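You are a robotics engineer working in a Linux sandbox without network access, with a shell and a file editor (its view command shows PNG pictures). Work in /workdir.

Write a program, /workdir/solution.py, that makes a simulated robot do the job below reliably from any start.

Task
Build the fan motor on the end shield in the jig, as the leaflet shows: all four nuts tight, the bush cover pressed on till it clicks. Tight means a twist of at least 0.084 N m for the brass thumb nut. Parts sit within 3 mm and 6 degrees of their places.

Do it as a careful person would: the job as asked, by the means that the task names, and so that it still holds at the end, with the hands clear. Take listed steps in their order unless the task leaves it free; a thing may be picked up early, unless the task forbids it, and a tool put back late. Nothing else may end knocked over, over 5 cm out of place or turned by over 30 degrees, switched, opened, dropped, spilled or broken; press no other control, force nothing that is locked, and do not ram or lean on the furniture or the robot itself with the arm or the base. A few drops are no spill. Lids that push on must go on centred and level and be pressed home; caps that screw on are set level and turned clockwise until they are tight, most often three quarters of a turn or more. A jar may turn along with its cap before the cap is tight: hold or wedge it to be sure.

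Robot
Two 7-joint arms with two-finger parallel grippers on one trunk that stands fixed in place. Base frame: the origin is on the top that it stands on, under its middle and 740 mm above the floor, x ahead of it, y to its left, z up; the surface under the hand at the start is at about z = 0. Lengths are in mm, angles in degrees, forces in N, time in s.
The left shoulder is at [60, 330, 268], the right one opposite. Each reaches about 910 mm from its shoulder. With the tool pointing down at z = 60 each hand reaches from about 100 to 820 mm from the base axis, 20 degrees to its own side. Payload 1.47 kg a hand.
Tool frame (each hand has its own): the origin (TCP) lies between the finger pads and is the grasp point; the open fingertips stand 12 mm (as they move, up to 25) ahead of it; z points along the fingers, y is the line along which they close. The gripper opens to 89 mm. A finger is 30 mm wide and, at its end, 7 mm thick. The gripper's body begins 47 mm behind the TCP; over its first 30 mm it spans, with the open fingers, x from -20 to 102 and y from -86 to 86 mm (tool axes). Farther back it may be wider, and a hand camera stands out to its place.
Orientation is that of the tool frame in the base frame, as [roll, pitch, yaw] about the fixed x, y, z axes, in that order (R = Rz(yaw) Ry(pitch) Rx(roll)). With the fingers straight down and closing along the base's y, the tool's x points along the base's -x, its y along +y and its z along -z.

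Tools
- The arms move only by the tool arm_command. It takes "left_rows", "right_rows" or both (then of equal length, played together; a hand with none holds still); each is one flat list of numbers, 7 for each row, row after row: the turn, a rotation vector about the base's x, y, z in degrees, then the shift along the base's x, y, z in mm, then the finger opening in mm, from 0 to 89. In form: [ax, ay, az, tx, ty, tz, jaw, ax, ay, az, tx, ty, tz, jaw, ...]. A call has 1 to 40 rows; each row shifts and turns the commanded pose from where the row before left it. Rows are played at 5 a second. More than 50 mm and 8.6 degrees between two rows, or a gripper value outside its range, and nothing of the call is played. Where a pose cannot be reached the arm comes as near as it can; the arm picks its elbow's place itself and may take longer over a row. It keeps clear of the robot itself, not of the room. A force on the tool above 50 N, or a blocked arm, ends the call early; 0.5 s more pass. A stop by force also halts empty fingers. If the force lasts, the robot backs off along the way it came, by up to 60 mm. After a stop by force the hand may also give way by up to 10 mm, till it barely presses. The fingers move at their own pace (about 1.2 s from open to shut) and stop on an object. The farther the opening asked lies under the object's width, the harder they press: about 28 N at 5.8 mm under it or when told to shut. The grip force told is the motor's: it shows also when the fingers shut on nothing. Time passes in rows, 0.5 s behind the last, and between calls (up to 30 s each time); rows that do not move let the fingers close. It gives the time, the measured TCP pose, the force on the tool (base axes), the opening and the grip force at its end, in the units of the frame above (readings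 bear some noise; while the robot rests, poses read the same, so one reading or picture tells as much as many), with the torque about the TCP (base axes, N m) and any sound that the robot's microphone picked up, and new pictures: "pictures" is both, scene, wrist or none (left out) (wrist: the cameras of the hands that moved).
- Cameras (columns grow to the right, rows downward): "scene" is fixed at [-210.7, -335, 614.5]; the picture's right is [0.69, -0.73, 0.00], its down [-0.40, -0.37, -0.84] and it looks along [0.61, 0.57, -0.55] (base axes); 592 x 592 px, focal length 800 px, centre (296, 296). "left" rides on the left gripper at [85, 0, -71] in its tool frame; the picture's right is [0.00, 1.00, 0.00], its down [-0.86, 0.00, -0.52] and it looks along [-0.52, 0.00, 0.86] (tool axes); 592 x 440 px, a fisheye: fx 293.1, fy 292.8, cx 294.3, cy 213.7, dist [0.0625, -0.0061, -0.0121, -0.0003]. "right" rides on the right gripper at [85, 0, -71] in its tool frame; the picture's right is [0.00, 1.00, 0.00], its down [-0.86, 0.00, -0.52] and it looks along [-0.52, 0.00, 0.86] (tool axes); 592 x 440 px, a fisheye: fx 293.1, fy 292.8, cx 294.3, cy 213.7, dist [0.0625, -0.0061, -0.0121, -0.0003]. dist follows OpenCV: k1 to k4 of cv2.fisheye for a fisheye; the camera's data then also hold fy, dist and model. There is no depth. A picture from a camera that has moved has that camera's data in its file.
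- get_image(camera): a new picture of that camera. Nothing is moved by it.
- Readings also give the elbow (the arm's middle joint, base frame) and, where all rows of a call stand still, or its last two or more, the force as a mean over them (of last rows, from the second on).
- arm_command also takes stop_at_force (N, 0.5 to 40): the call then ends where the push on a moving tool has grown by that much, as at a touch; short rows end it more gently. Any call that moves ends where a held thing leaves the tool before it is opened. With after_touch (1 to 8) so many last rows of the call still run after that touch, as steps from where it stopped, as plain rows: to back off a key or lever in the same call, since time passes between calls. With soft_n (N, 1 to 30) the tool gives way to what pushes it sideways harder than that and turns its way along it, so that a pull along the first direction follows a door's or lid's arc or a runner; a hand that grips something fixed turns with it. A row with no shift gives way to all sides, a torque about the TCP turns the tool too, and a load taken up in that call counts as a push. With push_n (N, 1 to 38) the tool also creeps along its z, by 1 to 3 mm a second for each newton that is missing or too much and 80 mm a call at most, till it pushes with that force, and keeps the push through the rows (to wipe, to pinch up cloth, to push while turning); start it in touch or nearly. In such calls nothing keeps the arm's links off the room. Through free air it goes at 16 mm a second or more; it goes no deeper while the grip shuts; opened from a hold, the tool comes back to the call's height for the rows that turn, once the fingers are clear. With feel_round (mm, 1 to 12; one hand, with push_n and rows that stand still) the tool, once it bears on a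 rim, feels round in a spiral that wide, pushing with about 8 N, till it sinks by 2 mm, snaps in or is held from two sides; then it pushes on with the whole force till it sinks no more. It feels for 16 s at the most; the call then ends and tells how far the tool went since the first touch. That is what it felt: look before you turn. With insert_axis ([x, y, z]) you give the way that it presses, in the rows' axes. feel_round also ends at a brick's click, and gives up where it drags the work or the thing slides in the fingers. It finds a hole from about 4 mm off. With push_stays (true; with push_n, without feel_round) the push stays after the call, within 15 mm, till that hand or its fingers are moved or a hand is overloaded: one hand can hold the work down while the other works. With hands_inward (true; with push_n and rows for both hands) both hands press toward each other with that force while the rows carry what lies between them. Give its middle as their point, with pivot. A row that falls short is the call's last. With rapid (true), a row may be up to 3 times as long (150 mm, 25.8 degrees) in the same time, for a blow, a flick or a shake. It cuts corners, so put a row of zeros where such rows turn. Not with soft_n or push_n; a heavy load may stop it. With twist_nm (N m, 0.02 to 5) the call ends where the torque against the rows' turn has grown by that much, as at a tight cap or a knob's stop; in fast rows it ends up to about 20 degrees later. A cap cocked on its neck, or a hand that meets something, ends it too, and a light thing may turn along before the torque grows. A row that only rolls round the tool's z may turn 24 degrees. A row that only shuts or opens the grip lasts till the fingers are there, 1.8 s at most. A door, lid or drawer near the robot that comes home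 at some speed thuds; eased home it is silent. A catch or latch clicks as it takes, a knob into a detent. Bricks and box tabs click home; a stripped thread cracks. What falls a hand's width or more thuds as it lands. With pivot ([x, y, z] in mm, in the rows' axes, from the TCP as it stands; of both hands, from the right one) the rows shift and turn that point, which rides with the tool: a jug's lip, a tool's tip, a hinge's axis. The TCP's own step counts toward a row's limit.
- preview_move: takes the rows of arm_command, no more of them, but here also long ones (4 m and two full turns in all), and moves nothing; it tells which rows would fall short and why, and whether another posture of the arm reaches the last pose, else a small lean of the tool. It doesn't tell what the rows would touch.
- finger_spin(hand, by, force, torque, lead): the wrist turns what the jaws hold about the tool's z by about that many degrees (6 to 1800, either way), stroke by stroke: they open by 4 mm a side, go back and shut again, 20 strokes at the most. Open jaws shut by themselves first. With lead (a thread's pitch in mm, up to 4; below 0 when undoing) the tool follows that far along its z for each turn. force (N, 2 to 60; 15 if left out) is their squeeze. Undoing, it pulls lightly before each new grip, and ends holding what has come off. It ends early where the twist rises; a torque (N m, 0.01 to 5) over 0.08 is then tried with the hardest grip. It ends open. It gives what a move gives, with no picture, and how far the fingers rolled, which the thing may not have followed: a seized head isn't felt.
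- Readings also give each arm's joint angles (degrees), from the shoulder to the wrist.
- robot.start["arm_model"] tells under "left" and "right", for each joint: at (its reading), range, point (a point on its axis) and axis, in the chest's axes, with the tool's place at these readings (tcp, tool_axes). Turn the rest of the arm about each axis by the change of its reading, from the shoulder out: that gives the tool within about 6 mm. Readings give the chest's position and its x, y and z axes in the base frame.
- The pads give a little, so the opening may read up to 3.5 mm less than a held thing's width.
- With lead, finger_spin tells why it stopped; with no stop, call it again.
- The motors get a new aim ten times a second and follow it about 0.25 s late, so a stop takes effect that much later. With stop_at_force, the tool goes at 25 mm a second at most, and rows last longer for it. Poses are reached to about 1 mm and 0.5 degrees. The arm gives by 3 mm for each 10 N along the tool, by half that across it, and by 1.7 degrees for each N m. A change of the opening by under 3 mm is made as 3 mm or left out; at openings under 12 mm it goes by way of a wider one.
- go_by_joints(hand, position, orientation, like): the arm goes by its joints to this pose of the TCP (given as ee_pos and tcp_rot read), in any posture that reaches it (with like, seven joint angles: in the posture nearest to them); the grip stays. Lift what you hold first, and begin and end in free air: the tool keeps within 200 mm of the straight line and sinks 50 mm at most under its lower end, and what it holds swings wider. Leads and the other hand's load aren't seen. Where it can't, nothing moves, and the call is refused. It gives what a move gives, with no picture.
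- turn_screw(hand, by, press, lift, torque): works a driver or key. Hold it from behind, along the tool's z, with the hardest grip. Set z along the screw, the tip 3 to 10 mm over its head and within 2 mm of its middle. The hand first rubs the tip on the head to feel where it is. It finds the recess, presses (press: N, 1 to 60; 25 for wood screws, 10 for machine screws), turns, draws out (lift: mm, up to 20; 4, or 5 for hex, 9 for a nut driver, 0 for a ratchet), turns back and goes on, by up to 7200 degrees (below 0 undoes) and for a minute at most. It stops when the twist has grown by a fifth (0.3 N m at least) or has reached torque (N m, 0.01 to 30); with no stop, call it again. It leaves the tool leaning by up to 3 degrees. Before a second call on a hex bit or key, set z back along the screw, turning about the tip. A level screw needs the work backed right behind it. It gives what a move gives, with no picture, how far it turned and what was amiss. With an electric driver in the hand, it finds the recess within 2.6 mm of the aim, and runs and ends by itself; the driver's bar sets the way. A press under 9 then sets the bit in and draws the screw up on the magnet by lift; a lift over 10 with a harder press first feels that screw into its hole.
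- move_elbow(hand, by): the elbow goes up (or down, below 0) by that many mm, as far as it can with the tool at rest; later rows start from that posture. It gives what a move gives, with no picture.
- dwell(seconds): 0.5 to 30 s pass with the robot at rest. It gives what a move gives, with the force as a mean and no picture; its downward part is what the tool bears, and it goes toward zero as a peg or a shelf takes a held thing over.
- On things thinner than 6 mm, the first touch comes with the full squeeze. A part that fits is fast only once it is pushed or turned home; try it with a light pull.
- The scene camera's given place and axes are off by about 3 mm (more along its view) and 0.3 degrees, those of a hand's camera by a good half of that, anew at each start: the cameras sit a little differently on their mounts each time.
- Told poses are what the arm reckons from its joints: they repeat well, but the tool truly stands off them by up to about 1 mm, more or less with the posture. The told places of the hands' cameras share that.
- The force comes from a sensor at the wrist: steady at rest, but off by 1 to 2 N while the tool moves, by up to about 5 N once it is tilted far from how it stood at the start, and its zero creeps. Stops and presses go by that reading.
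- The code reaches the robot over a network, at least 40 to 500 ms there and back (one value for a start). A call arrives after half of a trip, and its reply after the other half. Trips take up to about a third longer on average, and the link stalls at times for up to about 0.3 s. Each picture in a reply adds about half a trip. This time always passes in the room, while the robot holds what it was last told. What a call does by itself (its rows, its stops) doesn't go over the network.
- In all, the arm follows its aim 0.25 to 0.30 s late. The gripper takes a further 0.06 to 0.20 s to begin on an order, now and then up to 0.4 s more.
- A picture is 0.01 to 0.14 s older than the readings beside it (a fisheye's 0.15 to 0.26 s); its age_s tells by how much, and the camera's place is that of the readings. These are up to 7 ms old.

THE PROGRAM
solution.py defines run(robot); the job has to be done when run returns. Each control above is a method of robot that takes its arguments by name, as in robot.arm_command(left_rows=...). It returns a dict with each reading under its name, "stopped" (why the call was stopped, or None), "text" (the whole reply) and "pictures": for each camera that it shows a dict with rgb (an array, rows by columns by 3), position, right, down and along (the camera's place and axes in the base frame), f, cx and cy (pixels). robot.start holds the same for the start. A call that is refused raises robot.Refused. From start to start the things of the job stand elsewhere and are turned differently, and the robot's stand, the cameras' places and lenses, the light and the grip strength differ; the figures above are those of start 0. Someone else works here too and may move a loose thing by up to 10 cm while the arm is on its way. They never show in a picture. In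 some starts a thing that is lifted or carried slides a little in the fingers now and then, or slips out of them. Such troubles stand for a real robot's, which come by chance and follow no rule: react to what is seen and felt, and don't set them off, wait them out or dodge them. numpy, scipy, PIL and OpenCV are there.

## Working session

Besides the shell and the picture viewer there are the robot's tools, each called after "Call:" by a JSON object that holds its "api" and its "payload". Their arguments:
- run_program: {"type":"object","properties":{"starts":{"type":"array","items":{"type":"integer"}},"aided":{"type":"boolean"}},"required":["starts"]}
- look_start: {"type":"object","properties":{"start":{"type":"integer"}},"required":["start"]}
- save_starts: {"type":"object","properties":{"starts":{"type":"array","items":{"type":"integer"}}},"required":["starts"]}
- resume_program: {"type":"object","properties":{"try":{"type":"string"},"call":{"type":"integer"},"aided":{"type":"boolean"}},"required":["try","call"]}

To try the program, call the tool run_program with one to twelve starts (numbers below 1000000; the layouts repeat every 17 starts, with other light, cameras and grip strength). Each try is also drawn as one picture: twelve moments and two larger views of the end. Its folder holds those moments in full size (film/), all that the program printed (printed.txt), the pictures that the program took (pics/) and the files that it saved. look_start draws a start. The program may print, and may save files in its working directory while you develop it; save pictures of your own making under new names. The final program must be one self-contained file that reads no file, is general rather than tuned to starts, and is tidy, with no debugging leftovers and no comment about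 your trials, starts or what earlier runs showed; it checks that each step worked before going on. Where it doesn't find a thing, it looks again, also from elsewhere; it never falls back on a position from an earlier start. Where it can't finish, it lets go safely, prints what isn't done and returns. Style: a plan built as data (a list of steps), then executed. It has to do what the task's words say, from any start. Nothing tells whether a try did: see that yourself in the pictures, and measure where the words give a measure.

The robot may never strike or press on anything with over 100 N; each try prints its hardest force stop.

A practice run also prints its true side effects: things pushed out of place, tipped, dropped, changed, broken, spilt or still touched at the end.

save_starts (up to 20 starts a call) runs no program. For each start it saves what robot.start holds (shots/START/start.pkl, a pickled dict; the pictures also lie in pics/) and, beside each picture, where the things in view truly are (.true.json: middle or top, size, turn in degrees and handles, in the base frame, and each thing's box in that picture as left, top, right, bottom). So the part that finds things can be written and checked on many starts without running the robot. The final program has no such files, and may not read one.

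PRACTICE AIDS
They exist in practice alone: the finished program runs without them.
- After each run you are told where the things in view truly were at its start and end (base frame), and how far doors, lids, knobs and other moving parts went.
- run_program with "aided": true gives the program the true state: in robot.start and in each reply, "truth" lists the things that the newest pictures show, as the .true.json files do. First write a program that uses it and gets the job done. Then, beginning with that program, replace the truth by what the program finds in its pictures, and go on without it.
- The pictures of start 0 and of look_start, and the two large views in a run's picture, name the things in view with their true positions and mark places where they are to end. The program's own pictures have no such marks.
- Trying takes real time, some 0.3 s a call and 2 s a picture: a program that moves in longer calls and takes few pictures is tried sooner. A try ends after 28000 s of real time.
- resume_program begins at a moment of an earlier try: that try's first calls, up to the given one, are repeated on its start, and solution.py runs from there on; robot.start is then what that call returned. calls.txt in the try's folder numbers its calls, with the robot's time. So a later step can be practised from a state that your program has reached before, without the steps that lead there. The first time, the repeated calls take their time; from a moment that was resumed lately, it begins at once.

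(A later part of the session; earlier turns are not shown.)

Call:
{"api": "run_program", "payload": {"starts": [728,729,730,731,732,733,734,735,736,737,738,739], "aided": false}}

```text
start 728: the program ran to its end; ended at 1607 s after 693 calls; force stops 0; side effects: none; picture: runs/051_start728/film.png
truly, at the start (base frame, mm): bronze bush middle [364.0, 326.0, 7.0], turned -151.0 degrees; felt oil ring middle [607.0, 297.0, 23.0], turned -135.0 degrees; bronze bush middle [419.0, 100.0, 7.0], turned 74.0 degrees; felt oil ring middle [568.0, 258.0, 23.0], turned -135.0 degrees; wound stator middle [211.0, 104.0, 21.0], turned -100.0 degrees; cage rotor middle [471.0, 419.0, 50.0], turned 71.0 degrees; blue spacer middle [419.0, 287.0, 6.0], turned 16.0 degrees; red fibre washer middle [530.0, 219.0, 22.0], turned -135.0 degrees; front end shield middle [164.0, -39.0, 13.0], turned 64.0 degrees; white shaft collar middle [311.0, 67.0, 8.0], turned 118.0 degrees; box capacitor middle [224.0, -138.0, 16.0], turned -79.0 degrees; brass thumb nut middle [206.0, 197.0, 7.0], turned 99.0 degrees; brass thumb nut middle [266.0, 355.0, 7.0], turned 101.0 degrees; brass thumb nut middle [304.0, -53.0, 7.0], turned -43.0 degrees; brass thumb nut middle [75.0, -26.0, 7.0], turned 88.0 degrees; black bush cover middle [130.0, 64.0, 8.0], turned 107.0 degrees
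truly, at the end (base frame, mm): wound stator middle [328.0, 187.0, 52.0], turned -45.0 degrees; cage rotor middle [329.0, 188.0, 76.0], turned 12.0 degrees; front end shield middle [328.0, 188.0, 76.0], turned 135.0 degrees; white shaft collar middle [328.0, 187.0, 109.0], turned -167.0 degrees; box capacitor middle [361.0, 155.0, 40.0], turned -135.0 degrees; brass thumb nut middle [295.0, 187.0, 92.0], turned 68.0 degrees; brass thumb nut middle [361.0, 188.0, 92.0], turned 80.0 degrees; brass thumb nut middle [328.0, 220.0, 92.0], turned -35.0 degrees; brass thumb nut middle [328.0, 155.0, 92.0], turned 32.0 degrees; black bush cover middle [328.0, 188.0, 92.0], turned 92.0 degrees; fan motor leaflet middle [548.0, -20.0, 133.0], turned -133.0 degrees

start 729: the program ran to its end; ended at 1654 s after 722 calls; force stops 0; side effects: none; picture: runs/051_start729/film.png
truly, at the start (base frame, mm): bronze bush middle [427.0, 383.0, 7.0], turned 66.0 degrees; felt oil ring middle [370.0, 589.0, 23.0], turned -90.0 degrees; bronze bush middle [157.0, 246.0, 7.0], turned -152.0 degrees; felt oil ring middle [370.0, 534.0, 23.0], turned -90.0 degrees; wound stator middle [28.0, 498.0, 21.0], turned 166.0 degrees; cage rotor middle [106.0, 502.0, 50.0], turned -50.0 degrees; blue spacer middle [403.0, 338.0, 6.0], turned -21.0 degrees; red fibre washer middle [370.0, 479.0, 22.0], turned -90.0 degrees; front end shield middle [181.0, -26.0, 13.0], turned -74.0 degrees; white shaft collar middle [327.0, 135.0, 8.0], turned 162.0 degrees; box capacitor middle [383.0, 77.0, 16.0], turned 141.0 degrees; brass thumb nut middle [162.0, 153.0, 7.0], turned 173.0 degrees; brass thumb nut middle [422.0, 2.0, 7.0], turned -46.0 degrees; brass thumb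 nut middle [221.0, 440.0, 7.0], turned -19.0 degrees; brass thumb nut middle [288.0, -29.0, 7.0], turned 63.0 degrees; black bush cover middle [270.0, 165.0, 8.0], turned 66.0 degrees
truly, at the end (base frame, mm): wound stator middle [251.0, 313.0, 52.0], turned 90.0 degrees; cage rotor middle [251.0, 314.0, 76.0], turned -120.0 degrees; front end shield middle [251.0, 314.0, 76.0], turned 0.0 degrees; white shaft collar middle [252.0, 314.0, 109.0], turned -168.0 degrees; box capacitor middle [297.0, 314.0, 40.0], turned 90.0 degrees; brass thumb nut middle [273.0, 337.0, 92.0], turned 31.0 degrees; brass thumb nut middle [273.0, 291.0, 92.0], turned -174.0 degrees; brass thumb nut middle [227.0, 291.0, 92.0], turned -137.0 degrees; brass thumb nut middle [227.0, 337.0, 92.0], turned -105.0 degrees; black bush cover middle [251.0, 314.0, 92.0], turned 111.0 degrees; parts bin middle [530.0, -430.0, 63.0], turned -88.0 degrees; rear end shield middle [264.0, 314.0, 58.0], turned -90.0 degrees

start 730: the program ran to its end; ended at 1996 s after 786 calls; force stops 0; side effects: none; picture: runs/051_start730/film.png
truly, at the start (base frame, mm): bronze bush middle [182.0, 219.0, 7.0], turned 94.0 degrees; felt oil ring middle [420.0, 439.0, 23.0], turned -90.0 degrees; bronze bush middle [466.0, 83.0, 7.0], turned -78.0 degrees; felt oil ring middle [420.0, 384.0, 23.0], turned -90.0 degrees; wound stator middle [458.0, 226.0, 21.0], turned -16.0 degrees; cage rotor middle [232.0, 473.0, 50.0], turned 38.0 degrees; blue spacer middle [104.0, 212.0, 6.0], turned -78.0 degrees; red fibre washer middle [420.0, 329.0, 22.0], turned -90.0 degrees; front end shield middle [233.0, 321.0, 13.0], turned -21.0 degrees; white shaft collar middle [243.0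, -6.0, 8.0], turned -98.0 degrees; box capacitor middle [356.0, 17.0, 16.0], turned -70.0 degrees; brass thumb nut middle [397.0, -28.0, 7.0], turned 28.0 degrees; brass thumb nut middle [217.0, 59.0, 7.0], turned 28.0 degrees; brass thumb nut middle [282.0, 54.0, 7.0], turned 116.0 degrees; brass thumb nut middle [125.0, 65.0, 7.0], turned -16.0 degrees; black bush cover middle [254.0, -205.0, 8.0], turned 73.0 degrees
truly, at the end (base frame, mm): wound stator middle [300.0, 164.0, 52.0], turned 180.0 degrees; cage rotor middle [300.0, 164.0, 76.0], turned -7.0 degrees; front end shield middle [300.0, 164.0, 76.0], turned 0.0 degrees; white shaft collar middle [300.0, 164.0, 109.0], turned -38.0 degrees; box capacitor middle [346.0, 163.0, 40.0], turned -90.0 degrees; brass thumb nut middle [323.0, 140.0, 92.0], turned -133.0 degrees; brass thumb nut middle [323.0, 186.0, 92.0], turned -80.0 degrees; brass thumb nut middle [277.0, 140.0, 92.0], turned -100.0 degrees; brass thumb nut middle [277.0, 186.0, 92.0], turned -6.0 degrees; black bush cover middle [300.0, 164.0, 92.0], turned 148.0 degrees
Trying again: the fingers did not close on the front shield.
Trying again: the bush has slipped.

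start 731: the program ran to its end; ended at 1679 s after 729 calls; force stops 0; side effects: none; picture: runs/051_start731/film.png
truly, at the start (base frame, mm): bronze bush middle [481.0, 313.0, 7.0], turned 42.0 degrees; felt oil ring middle [420.0, 539.0, 23.0], turned -90.0 degrees; bronze bush middle [218.0, 439.0, 7.0], turned -13.0 degrees; felt oil ring middle [420.0, 484.0, 23.0], turned -90.0 degrees; wound stator middle [295.0, 611.0, 21.0], turned -144.0 degrees; cage rotor middle [201.0, 354.0, 50.0], turned -20.0 degrees; blue spacer middle [472.0, 206.0, 6.0], turned 69.0 degrees; red fibre washer middle [420.0, 429.0, 22.0], turned -90.0 degrees; front end shield middle [356.0, 47.0, 13.0], turned 53.0 degrees; white shaft collar middle [365.0, 139.0, 8.0], turned 116.0 degrees; box capacitor middle [362.0, 429.0, 16.0], turned -116.0 degrees; brass thumb nut middle [435.0, -57.0, 7.0], turned 103.0 degrees; brass thumb nut middle [231.0, -35.0, 7.0], turned 96.0 degrees; brass thumb nut middle [286.0, 140.0, 7.0], turned 2.0 degrees; brass thumb nut middle [83.0, 137.0, 7.0], turned -33.0 degrees; black bush cover middle [174.0, 169.0, 8.0], turned -139.0 degrees
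truly, at the end (base frame, mm): wound stator middle [300.0, 265.0, 52.0], turned -180.0 degrees; cage rotor middle [300.0, 265.0, 76.0], turned -35.0 degrees; front end shield middle [300.0, 265.0, 76.0], turned 90.0 degrees; white shaft collar middle [300.0, 265.0, 109.0], turned 146.0 degrees; box capacitor middle [346.0, 265.0, 40.0], turned 90.0 degrees; brass thumb nut middle [323.0, 241.0, 92.0], turned -124.0 degrees; brass thumb nut middle [277.0, 287.0, 92.0], turned 109.0 degrees; brass thumb nut middle [277.0, 241.0, 92.0], turned -9.0 degrees; brass thumb nut middle [323.0, 287.0, 92.0], turned 10.0 degrees; black bush cover middle [300.0, 265.0, 92.0], turned -47.0 degrees; parts bin middle [580.0, -480.0, 63.0], turned -88.0 degrees; rear end shield middle [314.0, 264.0, 58.0], turned -90.0 degrees
Trying again: the left arm does not get there.

start 732: the program ran to its end; ended at 1779 s after 679 calls; force stops 0; side effects: none; picture: runs/051_start732/film.png
truly, at the start (base frame, mm): bronze bush middle [259.0, -176.0, 7.0], turned 9.0 degrees; felt oil ring middle [370.0, 289.0, 23.0], turned -90.0 degrees; bronze bush middle [225.0, -99.0, 7.0], turned 45.0 degrees; felt oil ring middle [370.0, 234.0, 23.0], turned -90.0 degrees; wound stator middle [278.0, 166.0, 21.0], turned -69.0 degrees; cage rotor middle [109.0, 252.0, 50.0], turned -158.0 degrees; blue spacer middle [431.0, 240.0, 6.0], turned -87.0 degrees; red fibre washer middle [370.0, 179.0, 22.0], turned -90.0 degrees; front end shield middle [131.0, 88.0, 13.0], turned 136.0 degrees; white shaft collar middle [398.0, -253.0, 8.0], turned -118.0 degrees; box capacitor middle [385.0, 29.0, 16.0], turned -172.0 degrees; brass thumb nut middle [233.0, -334.0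, 7.0], turned 111.0 degrees; brass thumb nut middle [408.0, 91.0, 7.0], turned -76.0 degrees; brass thumb nut middle [315.0, -213.0, 7.0], turned -156.0 degrees; brass thumb nut middle [355.0, 90.0, 7.0], turned -79.0 degrees; black bush cover middle [191.0, -152.0, 8.0], turned -108.0 degrees
truly, at the end (base frame, mm): bronze bush middle [250.0, 15.0, 91.0], turned 45.0 degrees; felt oil ring middle [250.0, 14.0, 92.0], turned -141.0 degrees; wound stator middle [250.0, 14.0, 52.0], turned -90.0 degrees; cage rotor middle [250.0, 14.0, 76.0], turned -113.0 degrees; front end shield middle [250.0, 14.0, 76.0], turned 180.0 degrees; white shaft collar middle [250.0, 15.0, 109.0], turned -43.0 degrees; box capacitor middle [295.0, 14.0, 40.0], turned 90.0 degrees; brass thumb nut middle [273.0, -10.0, 92.0], turned -52.0 degrees; brass thumb nut middle [273.0, 36.0, 92.0], turned -21.0 degrees; brass thumb nut middle [227.0, 37.0, 92.0], turned -5.0 degrees; brass thumb nut middle [227.0, -9.0, 92.0], turned 153.0 degrees; black bush cover middle [250.0, 14.0, 92.0], turned -153.0 degrees

start 733: the program ran to its end; ended at 1960 s after 695 calls; force stops 0; side effects: none; picture: runs/051_start733/film.png
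truly, at the start (base frame, mm): bronze bush middle [322.0, 382.0, 7.0], turned -69.0 degrees; felt oil ring middle [420.0, 339.0, 23.0], turned -90.0 degrees; bronze bush middle [491.0, 391.0, 7.0], turned 141.0 degrees; felt oil ring middle [420.0, 284.0, 23.0], turned -90.0 degrees; wound stator middle [436.0, 69.0, 21.0], turned -165.0 degrees; cage rotor middle [339.0, 226.0, 15.0], turned -179.0 degrees; blue spacer middle [517.0, 350.0, 6.0], turned -153.0 degrees; red fibre washer middle [420.0, 229.0, 22.0], turned -90.0 degrees; front end shield middle [107.0, 8.0, 13.0], turned 52.0 degrees; white shaft collar middle [238.0, -68.0, 8.0], turned 18.0 degrees; box capacitor middle [124.0, -205.0, 16.0], turned 14.0 degrees; brass thumb nut middle [342.0, -97.0, 7.0], turned -132.0 degrees; brass thumb nut middle [279.0, -152.0, 7.0], turned -180.0 degrees; brass thumb nut middle [474.0, -109.0, 7.0], turned 55.0 degrees; brass thumb nut middle [400.0, -132.0, 7.0], turned 98.0 degrees; black bush cover middle [290.0, -235.0, 8.0], turned 8.0 degrees
truly, at the end (base frame, mm): wound stator middle [300.0, 64.0, 52.0], turned -89.0 degrees; cage rotor middle [300.0, 64.0, 76.0], turned 85.0 degrees; front end shield middle [300.0, 65.0, 76.0], turned 91.0 degrees; white shaft collar middle [300.0, 64.0, 109.0], turned -12.0 degrees; box capacitor middle [346.0, 65.0, 40.0], turned 90.0 degrees; brass thumb nut middle [277.0, 87.0, 92.0], turned 125.0 degrees; brass thumb nut middle [323.0, 87.0, 92.0], turned 63.0 degrees; brass thumb nut middle [323.0, 41.0, 92.0], turned -33.0 degrees; brass thumb nut middle [277.0, 41.0, 92.0], turned -30.0 degrees; black bush cover middle [300.0, 65.0, 92.0], turned 83.0 degrees

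start 734: the program ran to its end; ended at 1812 s after 796 calls; force stops 0; side effects: none; picture: runs/051_start734/film.png
truly, at the start (base frame, mm): bronze bush middle [418.0, 159.0, 7.0], turned -42.0 degrees; felt oil ring middle [370.0, 489.0, 23.0], turned -97.0 degrees; bronze bush middle [175.0, 231.0, 7.0], turned -97.0 degrees; felt oil ring middle [370.0, 434.0, 23.0], turned -90.0 degrees; wound stator middle [462.0, 530.0, 21.0], turned 55.0 degrees; cage rotor middle [310.0, 473.0, 50.0], turned 69.0 degrees; blue spacer middle [416.0, 230.0, 6.0], turned -9.0 degrees; red fibre washer middle [370.0, 379.0, 22.0], turned -90.0 degrees; front end shield middle [238.0, 379.0, 13.0], turned -115.0 degrees; white shaft collar middle [259.0, 80.0, 8.0], turned 109.0 degrees; box capacitor middle [253.0, 33.0, 16.0], turned 31.0 degrees; brass thumb nut middle [393.0, 318.0, 7.0], turned -94.0 degrees; brass thumb nut middle [303.0, 86.0, 7.0], turned -172.0 degrees; brass thumb nut middle [102.0, 183.0, 7.0], turned -143.0 degrees; brass thumb nut middle [387.0, 67.0, 7.0], turned -97.0 degrees; black bush cover middle [396.0, -84.0, 8.0], turned 48.0 degrees
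truly, at the end (base frame, mm): wound stator middle [251.0, 214.0, 52.0], turned 0.0 degrees; cage rotor middle [251.0, 214.0, 76.0], turned 39.0 degrees; front end shield middle [251.0, 214.0, 76.0], turned -90.0 degrees; white shaft collar middle [251.0, 214.0, 109.0], turned 154.0 degrees; box capacitor middle [296.0, 214.0, 40.0], turned 90.0 degrees; brass thumb nut middle [273.0, 237.0, 92.0], turned 98.0 degrees; brass thumb nut middle [227.0, 191.0, 92.0], turned -98.0 degrees; brass thumb nut middle [227.0, 237.0, 92.0], turned -13.0 degrees; brass thumb nut middle [273.0, 191.0, 92.0], turned 107.0 degrees; black bush cover middle [251.0, 214.0, 92.0], turned 94.0 degrees; parts bin middle [530.0, -530.0, 63.0], turned -88.0 degrees
Taking it anew: the left arm has no clear way.

start 735: the program ran to its end; ended at 1386 s after 646 calls; force stops 0; side effects: none; picture: runs/051_start735/film.png
truly, at the start (base frame, mm): bronze bush middle [273.0, -5.0, 7.0], turned -133.0 degrees; felt oil ring middle [607.0, 297.0, 23.0], turned -135.0 degrees; bronze bush middle [209.0, 166.0, 7.0], turned -156.0 degrees; felt oil ring middle [568.0, 258.0, 23.0], turned -135.0 degrees; wound stator middle [506.0, 472.0, 21.0], turned 52.0 degrees; cage rotor middle [420.0, 327.0, 16.0], turned 135.0 degrees; blue spacer middle [459.0, 154.0, 6.0], turned -65.0 degrees; red fibre washer middle [530.0, 219.0, 22.0], turned -135.0 degrees; front end shield middle [62.0, 179.0, 13.0], turned 89.0 degrees; white shaft collar middle [242.0, -52.0, 8.0], turned -75.0 degrees; box capacitor middle [198.0, 76.0, 16.0], turned -178.0 degrees; brass thumb nut middle [476.0, 252.0, 7.0], turned -118.0 degrees; brass thumb nut middle [234.0, 227.0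, 7.0], turned -22.0 degrees; brass thumb nut middle [372.0, 299.0, 7.0], turned -13.0 degrees; brass thumb nut middle [168.0, -112.0, 7.0], turned -21.0 degrees; black bush cover middle [416.0, 116.0, 8.0], turned -31.0 degrees
truly, at the end (base frame, mm): bronze bush middle [273.0, -5.0, 7.0], turned -133.0 degrees; wound stator middle [327.0, 187.0, 52.0], turned -45.0 degrees; cage rotor middle [328.0, 186.0, 76.0], turned 105.0 degrees; red fibre washer middle [328.0, 186.0, 78.0], turned -165.0 degrees; front end shield middle [327.0, 187.0, 76.0], turned 45.0 degrees; white shaft collar middle [242.0, -52.0, 8.0], turned -75.0 degrees; box capacitor middle [360.0, 154.0, 40.0], turned -136.0 degrees; brass thumb nut middle [364.0, 200.0, 37.0], turned 31.0 degrees; brass thumb nut middle [219.0, 114.0, 7.0], turned 133.0 degrees; brass thumb nut middle [295.0, 187.0, 92.0], turned 87.0 degrees; brass thumb nut middle [360.0, 187.0, 92.0], turned 75.0 degrees; black bush cover middle [416.0, 116.0, 8.0], turned -31.0 degrees; fan motor leaflet middle [487.0, -43.0, 133.0], turned -141.0 degrees
Trying again: the nut has slipped.
Trying again: the nut has slipped.
Trying again: the fingers met something at the nut.
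Trying again: the fingers met something at the nut.
Trying again: the fingers met something at the nut.
Trying again: the fingers met something at the nut.
Trying again: the fingers met something at the nut.
Trying again: the fingers met something at the nut.
Trying again: the fingers met something at the nut.
Trying again: the fingers met something at the nut.
Stopped: the fingers met something at the nut. Not fitted: nut, nut, bush, felt ring, cover, collar.

start 736: the program ran to its end; ended at 1853 s after 818 calls; force stops 0; side effects: none; picture: runs/051_start736/film.png
truly, at the start (base frame, mm): bronze bush middle [197.0, 215.0, 7.0], turned 33.0 degrees; felt oil ring middle [607.0, 297.0, 23.0], turned -135.0 degrees; bronze bush middle [627.0, 440.0, 7.0], turned -36.0 degrees; felt oil ring middle [568.0, 258.0, 23.0], turned -135.0 degrees; wound stator middle [255.0, 329.0, 21.0], turned 17.0 degrees; cage rotor middle [480.0, 141.0, 50.0], turned -92.0 degrees; blue spacer middle [552.0, 489.0, 6.0], turned 67.0 degrees; red fibre washer middle [530.0, 219.0, 22.0], turned -135.0 degrees; front end shield middle [172.0, 68.0, 13.0], turned 59.0 degrees; white shaft collar middle [366.0, 79.0, 8.0], turned 50.0 degrees; box capacitor middle [300.0, -7.0, 16.0], turned -82.0 degrees; brass thumb nut middle [386.0, 269.0, 7.0], turned 110.0 degrees; brass thumb nut middle [120.0, 31.0, 7.0], turned -150.0 degrees; brass thumb nut middle [143.0, -90.0, 7.0], turned 62.0 degrees; brass thumb nut middle [271.0, -64.0, 7.0], turned -167.0 degrees; black bush cover middle [379.0, 20.0, 8.0], turned -9.0 degrees
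truly, at the end (base frame, mm): wound stator middle [328.0, 186.0, 52.0], turned -45.0 degrees; cage rotor middle [329.0, 186.0, 76.0], turned -98.0 degrees; front end shield middle [329.0, 186.0, 76.0], turned 45.0 degrees; white shaft collar middle [329.0, 185.0, 109.0], turned 50.0 degrees; box capacitor middle [361.0, 154.0, 40.0], turned 45.0 degrees; brass thumb nut middle [296.0, 186.0, 92.0], turned 58.0 degrees; brass thumb nut middle [328.0, 219.0, 92.0], turned 29.0 degrees; brass thumb nut middle [328.0, 154.0, 92.0], turned -34.0 degrees; brass thumb nut middle [361.0, 186.0, 92.0], turned 88.0 degrees; black bush cover middle [329.0, 186.0, 92.0], turned -60.0 degrees; fan motor leaflet middle [531.0, -51.0, 133.0], turned -131.0 degrees
Trying again: the nut has slipped.
Trying again: the nut has slipped.
Trying again: the bush has slipped.

start 737: the program ran to its end; ended at 1535 s after 607 calls; force stops 0; side effects: none; picture: runs/051_start737/film.png
truly, at the start (base frame, mm): bronze bush middle [246.0, 181.0, 7.0], turned 135.0 degrees; felt oil ring middle [320.0, 339.0, 23.0], turned -90.0 degrees; bronze bush middle [-37.0, 288.0, 7.0], turned -179.0 degrees; felt oil ring middle [320.0, 284.0, 23.0], turned -90.0 degrees; wound stator middle [287.0, 442.0, 21.0], turned -37.0 degrees; cage rotor middle [-4.0, 102.0, 50.0], turned 7.0 degrees; blue spacer middle [203.0, 186.0, 6.0], turned -71.0 degrees; red fibre washer middle [320.0, 229.0, 22.0], turned -90.0 degrees; front end shield middle [129.0, -58.0, 13.0], turned -83.0 degrees; white shaft collar middle [333.0, -43.0, 8.0], turned 19.0 degrees; box capacitor middle [58.0, 89.0, 16.0], turned 138.0 degrees; brass thumb nut middle [165.0, -322.0, 7.0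], turned 144.0 degrees; brass thumb nut middle [287.0, -161.0, 7.0], turned 94.0 degrees; brass thumb nut middle [150.0, 189.0, 7.0], turned 145.0 degrees; brass thumb nut middle [245.0, -139.0, 7.0], turned -129.0 degrees; black bush cover middle [398.0, -236.0, 8.0], turned -165.0 degrees
truly, at the end (base frame, mm): felt oil ring middle [320.0, 339.0, 23.0], turned -90.0 degrees; bronze bush middle [134.0, 601.0, 7.0], turned -55.0 degrees; wound stator middle [200.0, 63.0, 52.0], turned -90.0 degrees; cage rotor middle [200.0, 64.0, 76.0], turned -23.0 degrees; blue spacer middle [200.0, 64.0, 70.0], turned -43.0 degrees; red fibre washer middle [200.0, 63.0, 78.0], turned -165.0 degrees; front end shield middle [200.0, 63.0, 76.0], turned -179.0 degrees; white shaft collar middle [333.0, -43.0, 8.0], turned 19.0 degrees; box capacitor middle [246.0, 64.0, 40.0], turned 91.0 degrees; brass thumb nut middle [223.0, 41.0, 92.0], turned -49.0 degrees; brass thumb nut middle [177.0, 87.0, 92.0], turned -89.0 degrees; brass thumb nut middle [177.0, 41.0, 92.0], turned -21.0 degrees; brass thumb nut middle [223.0, 87.0, 92.0], turned 11.0 degrees; black bush cover middle [398.0, -236.0, 8.0], turned -165.0 degrees; parts bin middle [480.0, -680.0, 63.0], turned -88.0 degrees
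Trying again: the bush has slipped.
Trying again: the left arm has no clear way.
Trying again: the left arm has no clear way.
Trying again: the left arm has no clear way.
Trying again: the left arm has no clear way.
Trying again: the left arm has no clear way.
Trying again: the left arm has no clear way.
Trying again: the left arm has no clear way.
Stopped: the left arm has no clear way. Not fitted: bush, felt ring, cover, collar.

start 738: the program ran to its end; ended at 1768 s after 774 calls; force stops 0; side effects: none; picture: runs/051_start738/film.png
truly, at the start (base frame, mm): bronze bush middle [246.0, 417.0, 7.0], turned 166.0 degrees; felt oil ring middle [420.0, 439.0, 23.0], turned -90.0 degrees; bronze bush middle [268.0, 9.0, 7.0], turned 23.0 degrees; felt oil ring middle [420.0, 384.0, 23.0], turned -90.0 degrees; wound stator middle [427.0, 62.0, 21.0], turned -81.0 degrees; cage rotor middle [289.0, 375.0, 50.0], turned 83.0 degrees; blue spacer middle [438.0, 536.0, 6.0], turned 16.0 degrees; red fibre washer middle [420.0, 329.0, 22.0], turned -90.0 degrees; front end shield middle [203.0, 264.0, 13.0], turned -100.0 degrees; white shaft collar middle [317.0, -34.0, 8.0], turned 126.0 degrees; box capacitor middle [370.0, -11.0, 16.0], turned -77.0 degrees; brass thumb nut middle [400.0, 203.0, 7.0], turned 30.0 degrees; brass thumb nut middle [199.0, -216.0, 7.0], turned 101.0 degrees; brass thumb nut middle [537.0, -90.0, 7.0], turned -115.0 degrees; brass thumb nut middle [217.0, 37.0, 7.0], turned -149.0 degrees; black bush cover middle [155.0, 189.0, 8.0], turned 25.0 degrees
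truly, at the end (base frame, mm): wound stator middle [301.0, 164.0, 52.0], turned -90.0 degrees; cage rotor middle [301.0, 164.0, 76.0], turned 81.0 degrees; front end shield middle [300.0, 164.0, 76.0], turned -90.0 degrees; white shaft collar middle [301.0, 164.0, 109.0], turned -174.0 degrees; box capacitor middle [347.0, 164.0, 40.0], turned -90.0 degrees; brass thumb nut middle [277.0, 141.0, 92.0], turned -143.0 degrees; brass thumb nut middle [323.0, 141.0, 92.0], turned 3.0 degrees; brass thumb nut middle [277.0, 187.0, 92.0], turned -25.0 degrees; brass thumb nut middle [323.0, 187.0, 92.0], turned -26.0 degrees; black bush cover middle [300.0, 164.0, 92.0], turned -34.0 degrees

start 739: the program ran to its end; ended at 1861 s after 894 calls; force stops 0; side effects: none; picture: runs/051_start739/film.png
truly, at the start (base frame, mm): bronze bush middle [565.0, 163.0, 7.0], turned 138.0 degrees; felt oil ring middle [607.0, 297.0, 23.0], turned -135.0 degrees; bronze bush middle [476.0, 264.0, 7.0], turned -154.0 degrees; felt oil ring middle [568.0, 258.0, 23.0], turned -135.0 degrees; wound stator middle [309.0, 362.0, 21.0], turned -53.0 degrees; cage rotor middle [416.0, 99.0, 50.0], turned -107.0 degrees; blue spacer middle [535.0, 299.0, 6.0], turned -13.0 degrees; red fibre washer middle [530.0, 219.0, 22.0], turned -135.0 degrees; front end shield middle [161.0, 270.0, 13.0], turned -78.0 degrees; white shaft collar middle [306.0, -152.0, 8.0], turned -108.0 degrees; box capacitor middle [254.0, 9.0, 16.0], turned -161.0 degrees; brass thumb nut middle [272.0, 278.0, 7.0], turned -178.0 degrees; brass thumb nut middle [418.0, 5.0, 7.0], turned -69.0 degrees; brass thumb nut middle [316.0, -64.0, 7.0], turned 110.0 degrees; brass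 thumb nut middle [202.0, 15.0, 7.0], turned 79.0 degrees; black bush cover middle [94.0, 85.0, 8.0], turned -5.0 degrees
truly, at the end (base frame, mm): wound stator middle [328.0, 188.0, 52.0], turned -135.0 degrees; cage rotor middle [329.0, 187.0, 76.0], turned -125.0 degrees; front end shield middle [329.0, 187.0, 76.0], turned -135.0 degrees; white shaft collar middle [329.0, 187.0, 109.0], turned -109.0 degrees; box capacitor middle [361.0, 155.0, 40.0], turned -135.0 degrees; brass thumb nut middle [295.0, 187.0, 92.0], turned 67.0 degrees; brass thumb nut middle [361.0, 188.0, 92.0], turned -40.0 degrees; brass thumb nut middle [328.0, 155.0, 92.0], turned 33.0 degrees; brass thumb nut middle [328.0, 220.0, 92.0], turned 42.0 degrees; black bush cover middle [329.0, 187.0, 92.0], turned -5.0 degrees; fan motor leaflet middle [570.0, -37.0, 133.0], turned -134.0 degrees
Trying again: the left arm does not get there.
Trying again: the fingers did not close on the felt ring.
```

```bash
cd /workdir/runs; ls 051_start735 051_start735/pics | head -30; wc -l 051_start735/calls.txt 051_start737/calls.txt; tail -130 051_start735/calls.txt | cut -c1-220 | head -100
```

```text
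051_start735:
calls.txt
film
film.png
pics
printed.txt
solution.py

051_start735/pics:
000_left.json
000_left.png
000_right.json
000_right.png
000_scene.json
000_scene.png
008_left.json
008_left.png
010_left.json
010_left.png
013_right.json
013_right.png
016_right.json
016_right.png
031_left.json
031_left.png
038_left.json
038_left.png
043_left.json
043_left.png
047_left.json
  646 051_start735/calls.txt
  607 051_start737/calls.txt
 1253 total
517 1031.4 s arm_command
518 1033.7 s preview_move
519 1034.7 s arm_command
520 1037.8 s arm_command
521 1039.0 s arm_command
522 1040.6 s arm_command
523 1042.0 s arm_command
524 1044.0 s arm_command
525 1044.5 s preview_move
526 1045.7 s arm_command
527 1047.8 s go_by_joints
528 1050.3 s go_by_joints
529 1051.8 s go_by_joints
530 1053.4 s go_by_joints
531 1054.9 s go_by_joints
532 1056.4 s go_by_joints
533 1057.6 s arm_command
534 1059.4 s arm_command
535 1063.4 s arm_command
536 1064.7 s arm_command
537 1066.8 s arm_command
538 1067.2 s preview_move
539 1068.5 s go_by_joints
540 1069.9 s go_by_joints
541 1071.6 s go_by_joints
542 1073.3 s go_by_joints
543 1075.5 s go_by_joints
544 1076.7 s arm_command
545 1078.5 s preview_move
546 1079.6 s arm_command
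547 1082.7 s arm_command
548 1083.9 s arm_command
549 1085.7 s arm_command
550 1087.1 s arm_command
551 1089.1 s arm_command
552 1089.5 s preview_move
553 1091.2 s go_by_joints
554 1092.7 s go_by_joints
555 1093.9 s arm_command
556 1095.3 s arm_command
557 1098.1 s arm_command
558 1100.8 s arm_command
559 1163.0 s finger_spin
560 1164.0 s arm_command
561 1166.3 s arm_command
562 1167.5 s move_elbow
563 1167.9 s preview_move
564 1168.9 s arm_command
565 1172.9 s go_by_joints
566 1176.5 s arm_command
567 1256.4 s finger_spin
568 1258.6 s arm_command
569 1259.3 s preview_move
570 1259.6 s preview_move
571 1260.8 s arm_command
572 1262.4 s move_elbow
573 1262.8 s preview_move
574 1267.5 s go_by_joints
575 1268.8 s arm_command
576 1270.0 s arm_command
577 1272.1 s preview_move
578 1272.4 s preview_move
579 1275.8 s go_by_joints
580 1277.0 s arm_command
581 1279.1 s preview_move
582 1280.2 s arm_command
583 1283.2 s arm_command
584 1284.4 s arm_command
585 1286.5 s arm_command
586 1287.3 s preview_move
587 1287.7 s preview_move
588 1292.2 s go_by_joints
589 1293.3 s arm_command
590 1295.6 s preview_move
591 1296.6 s arm_command
592 1299.7 s arm_command
593 1301.5 s arm_command
594 1302.2 s preview_move
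595 1303.5 s arm_command
596 1305.9 s preview_move
597 1306.9 s arm_command
598 1310.0 s arm_command
599 1311.7 s arm_command
600 1312.5 s preview_move
601 1313.7 s arm_command
602 1316.1 s preview_move
603 1319.1 s arm_command
604 1320.9 s arm_command
605 1321.6 s preview_move
606 1321.9 s preview_move
607 1322.2 s preview_move
608 1323.4 s arm_command
609 1325.7 s preview_move
610 1328.7 s arm_command
611 1330.5 s arm_command
612 1331.3 s preview_move
613 1332.6 s arm_command
614 1334.8 s preview_move
615 1335.8 s arm_command
616 1338.9 s arm_command
```

View /workdir/runs/051_start735/film.png

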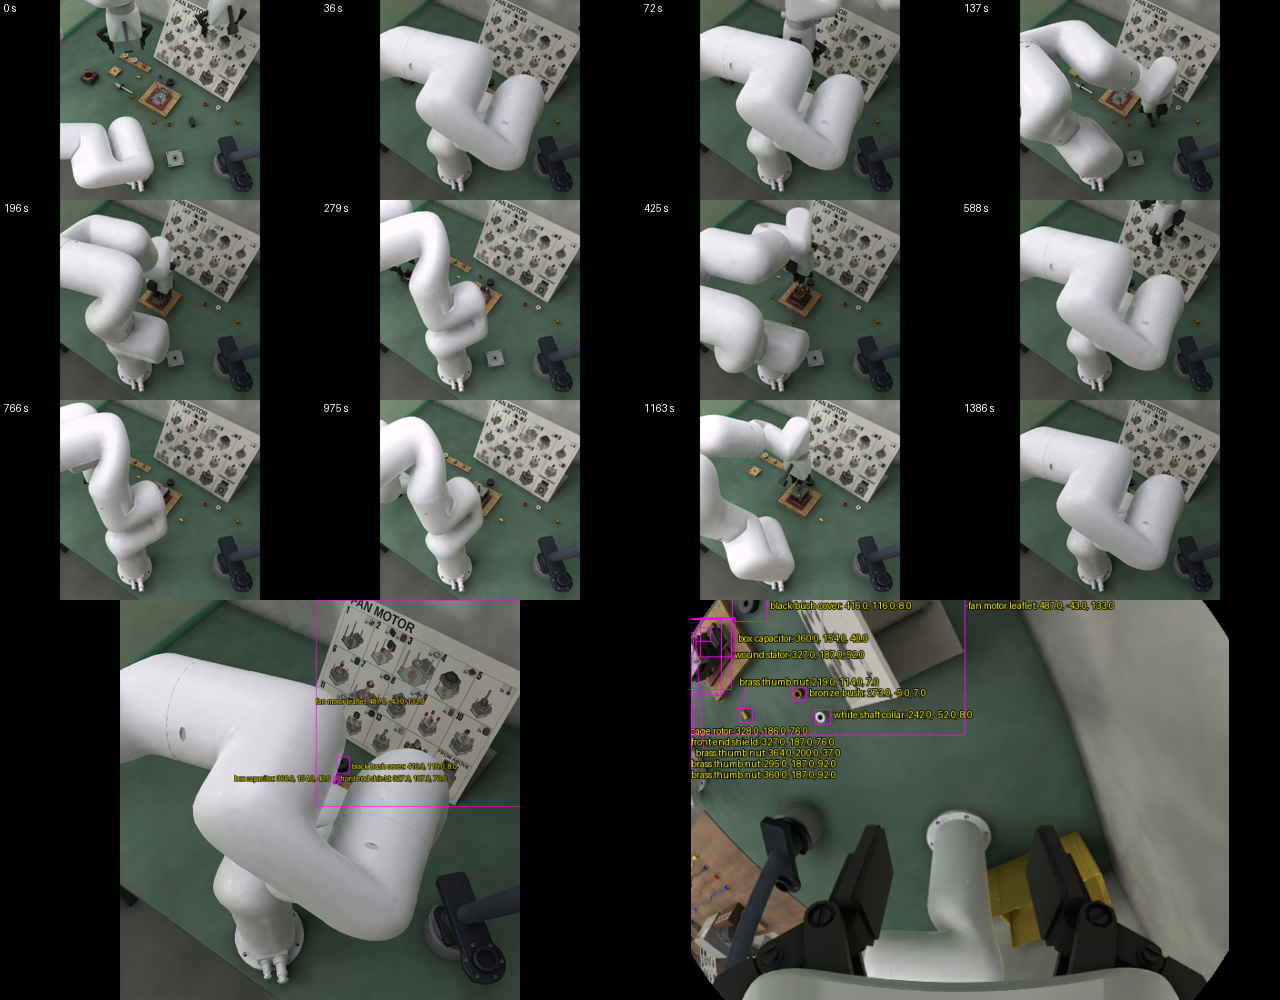

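View /workdir/runs/051_start737/film.png

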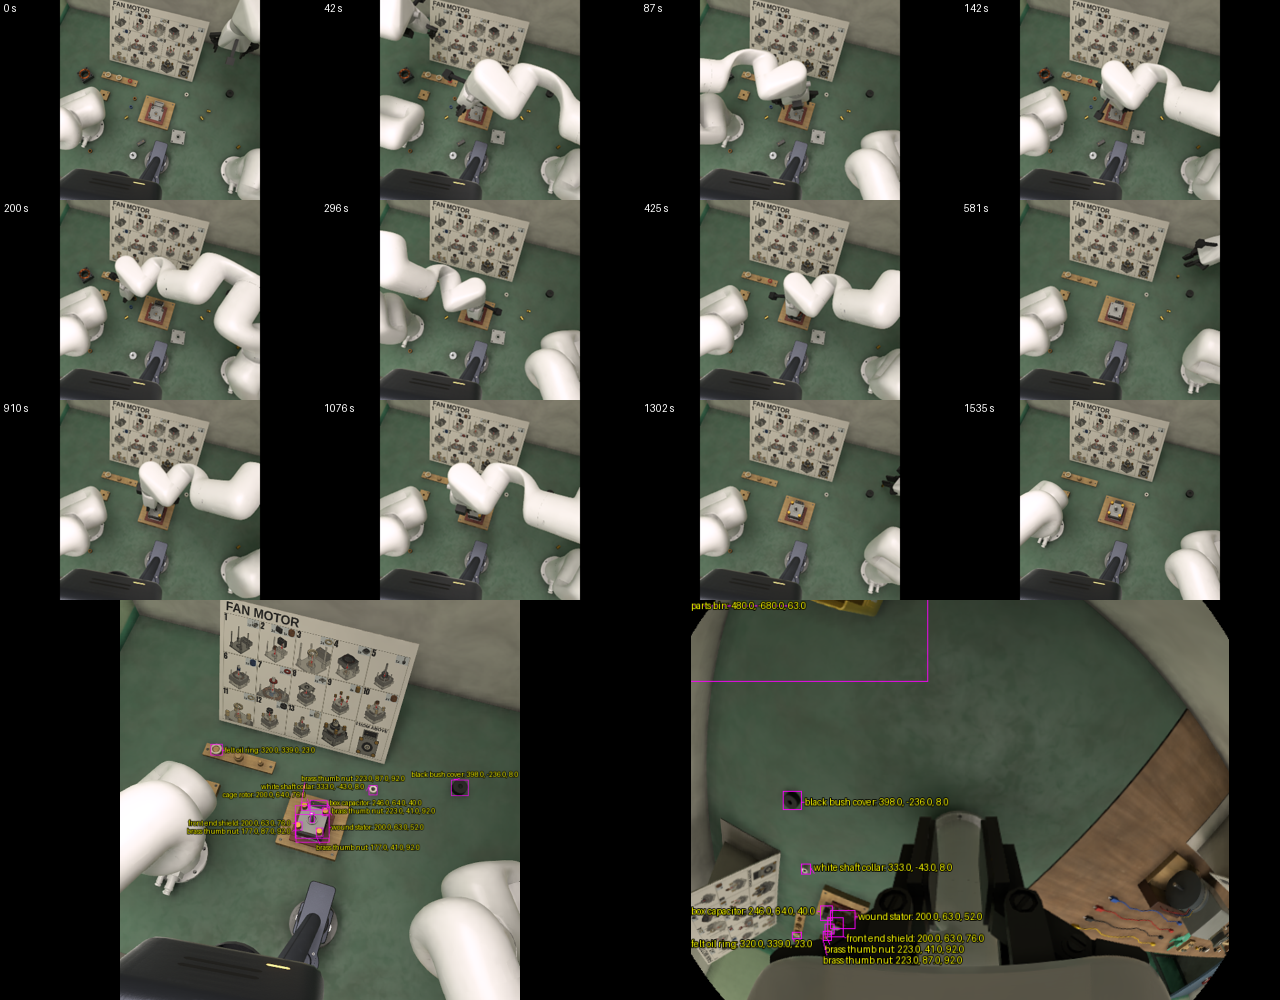

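```bash
cd /workdir/runs; ls 051_start735/pics/*.png | sed 's/.*\///' | tr '\n' ' '; echo; cat 051_start735/pics/$(ls 051_start735/pics | grep json | tail -1); echo; ls 051_start737/pics/*.png | sed 's/.*\///' | tr '\n' ' '; echo; tail -75 051_start737/calls.txt | awk '{printf "%s:%s:%s ", $1,$2,$4}'; cat ../dev/viz.py | head -30; ls ../dev/*.py | tr '\n' ' '
```

```text
000_left.png 000_right.png 000_scene.png 008_left.png 010_left.png 013_right.png 016_right.png 031_left.png 038_left.png 043_left.png 047_left.png 060_right.png 065_right.png 069_right.png 086_left.png 097_left.png 113_left.png 123_left.png 146_left.png 157_left.png 174_left.png 186_left.png 202_left.png 233_left.png 242_left.png 256_left.png 266_left.png 280_left.png 291_left.png 305_left.png 311_left.png 340_right.png 350_right.png 369_left.png 396_left.png 400_left.png 407_left.png 412_left.png 418_left.png 438_left.png 451_left.png 477_left.png 488_left.png 511_left.png 515_left.png 539_left.png 543_left.png 565_left.png 570_left.png 574_left.png 597_left.png 602_left.png 609_left.png 632_left.png 636_left.png 640_left.png 645_left.png 651_left.png 657_left.png 664_left.png 670_left.png 676_left.png 683_left.png 689_left.png 695_left.png 
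{"position": [284.9, 181.9, 137.4], "right": [0.7119, -0.7023, 0.0011], "down": [-0.6006, -0.6079, 0.5194], "along": [-0.3641, -0.3705, -0.8545], "f": 293.1, "cx": 294.3, "cy": 213.7, "fy": 292.8, "dist": [0.0625, -0.0061, -0.0121, -0.0003], "model": "fisheye", "age_s": 0.203}
000_left.png 000_right.png 000_scene.png 008_left.png 010_left.png 013_right.png 015_right.png 018_left.png 020_left.png 023_left.png 025_right.png 028_right.png 030_right.png 044_left.png 051_left.png 056_left.png 060_left.png 070_right.png 077_right.png 082_right.png 086_right.png 101_left.png 112_left.png 131_right.png 143_right.png 171_left.png 181_left.png 203_left.png 214_left.png 229_left.png 233_left.png 242_left.png 260_right.png 271_right.png 289_left.png 298_left.png 311_left.png 320_left.png 338_right.png 358_right.png 363_right.png 390_right.png 394_right.png 402_right.png 420_right.png 424_right.png 451_right.png 456_right.png 465_right.png 482_right.png 486_right.png 491_right.png 522_right.png 534_right.png 552_right.png 572_right.png 576_right.png 600_right.png 604_right.png 611_right.png 635_left.png 
533:1290.3:go_by_joints 534:1291.5:go_by_joints 535:1292.5:arm_command 536:1294.2:arm_command 537:1297.9:arm_command 538:1299.1:arm_command 539:1300.9:arm_command 540:1301.1:preview_move 541:1301.2:preview_move 542:1301.3:preview_move 543:1302.5:go_by_joints 544:1303.7:go_by_joints 545:1305.1:go_by_joints 546:1306.6:go_by_joints 547:1308.6:go_by_joints 548:1309.6:arm_command 549:1311.4:preview_move 550:1312.2:arm_command 551:1315.1:arm_command 552:1316.1:arm_command 553:1317.6:arm_command 554:1318.8:arm_command 555:1320.6:arm_command 556:1320.8:preview_move 557:1321.8:arm_command 558:1323.9:go_by_joints 559:1325.0:arm_command 560:1326.1:arm_command 561:1328.7:arm_command 562:1331.3:arm_command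 563:1392.9:finger_spin 564:1452.3:finger_spin 565:1485.0:finger_spin 566:1487.0:arm_command 567:1488.3:preview_move 568:1489.7:go_by_joints 569:1492.1:go_by_joints 570:1493.7:go_by_joints 571:1493.8:preview_move 572:1494.3:preview_move 573:1495.2:preview_move 574:1495.3:preview_move 575:1496.7:arm_command 576:1496.8:preview_move 577:1498.6:go_by_joints 578:1500.4:go_by_joints 579:1502.1:go_by_joints 580:1503.9:go_by_joints 581:1505.0:arm_command 582:1507.6:preview_move 583:1508.0:preview_move 584:1508.9:preview_move 585:1509.0:preview_move 586:1509.0:preview_move 587:1510.2:go_by_joints 588:1512.8:arm_command 589:1514.2:arm_command 590:1515.5:arm_command 591:1517.1:arm_command 592:1517.7:preview_move 593:1519.7:arm_command 594:1520.8:go_by_joints 595:1522.0:go_by_joints 596:1523.8:go_by_joints 597:1525.7:go_by_joints 598:1527.6:go_by_joints 599:1529.7:go_by_joints 600:1530.8:go_by_joints 601:1530.8:preview_move 602:1532.9:arm_command 603:1533.1:preview_move 604:1533.7:preview_move 605:1534.0:preview_move 606:1534.7:preview_move 607:1535.0:preview_move import numpy as np, cv2
def sheet(items,fn,cols=3,crop=None,z=1):
    ims=[]
    for n,im in items:
        im=im[...,::-1]
        if crop: im=im[crop[1]:crop[3],crop[0]:crop[2]]
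        im=cv2.resize(im,None,fx=z,fy=z,interpolation=cv2.INTER_CUBIC).copy()
        cv2.putText(im,str(n),(5,18),0,.6,(0,255,255),2); ims.append(im)
    while len(ims)%cols: ims.append(np.zeros_like(ims[0]))
    cv2.imwrite(fn,np.vstack([np.hstack(ims[i:i+cols]) for i in range(0,len(ims),cols)]))
../dev/T.py ../dev/T048.py ../dev/base.py ../dev/dry.py ../dev/dry048.py ../dev/e1.py ../dev/e10.py ../dev/e11.py ../dev/e2.py ../dev/e3.py ../dev/e4.py ../dev/e5.py ../dev/e6.py ../dev/e7.py ../dev/e8.py ../dev/e9.py ../dev/ed.py ../dev/kin.py ../dev/lib0.py ../dev/lib1.py ../dev/lib2.py ../dev/m1.py ../dev/m2.py ../dev/m3.py ../dev/m4.py ../dev/peek.py ../dev/plan.py ../dev/probe1.py ../dev/probe10.py ../dev/probe11.py ../dev/probe12.py ../dev/probe2.py ../dev/probe3.py ../dev/probe4.py ../dev/probe5.py ../dev/probe6.py ../dev/probe7.py ../dev/probe8.py ../dev/probe9.py ../dev/retight.py ../dev/rnd.py ../dev/slips.py ../dev/solution_024.py ../dev/solution_027.py ../dev/solution_030.py ../dev/solution_034.py ../dev/solution_045_dev.py ../dev/solution_049.py ../dev/solution_051.py ../dev/t1.py ../dev/t10.py ../dev/t11.py ../dev/t12.py ../dev/t13.py ../dev/t14.py ../dev/t15.py ../dev/t16.py ../dev/t17.py ../dev/t18.py ../dev/t19.py ../dev/t2.py ../dev/t20.py ../dev/t21.py ../dev/t22.py ../dev/t23.py ../dev/t24.py ../dev/t25.py ../dev/t26.py ../dev/t27.py ../dev/t28.py ../dev/t29.py ../dev/t3.py ../dev/t30.py ../dev/t31.py ../dev/t32.py ../dev/t33.py ../dev/t34.py ../dev/t35.py ../dev/t36.py ../dev/t37.py ../dev/t38.py ../dev/t39.py ../dev/t4.py ../dev/t40.py ../dev/t41.py ../dev/t42.py ../dev/t43.py ../dev/t44.py ../dev/t5.py ../dev/t50.py ../dev/t51.py ../dev/t52.py ../dev/t53.py ../dev/t54.py ../dev/t55.py ../dev/t56.py ../dev/t57.py ../dev/t58.py ../dev/t59.py ../dev/t6.py ../dev/t60.py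 ../dev/t61.py ../dev/t62.py ../dev/t63.py ../dev/t64.py ../dev/t65.py ../dev/t66.py ../dev/t67.py ../dev/t68.py ../dev/t7.py ../dev/t8.py ../dev/t9.py ../dev/t_col.py ../dev/t_reach.py ../dev/t_rot.py ../dev/t_rot2.py ../dev/t_rot3.py ../dev/t_rot4.py ../dev/truth.py ../dev/v1.py ../dev/vis0.py ../dev/viz.py ../dev/wrap.py ../dev/x0.py 
```

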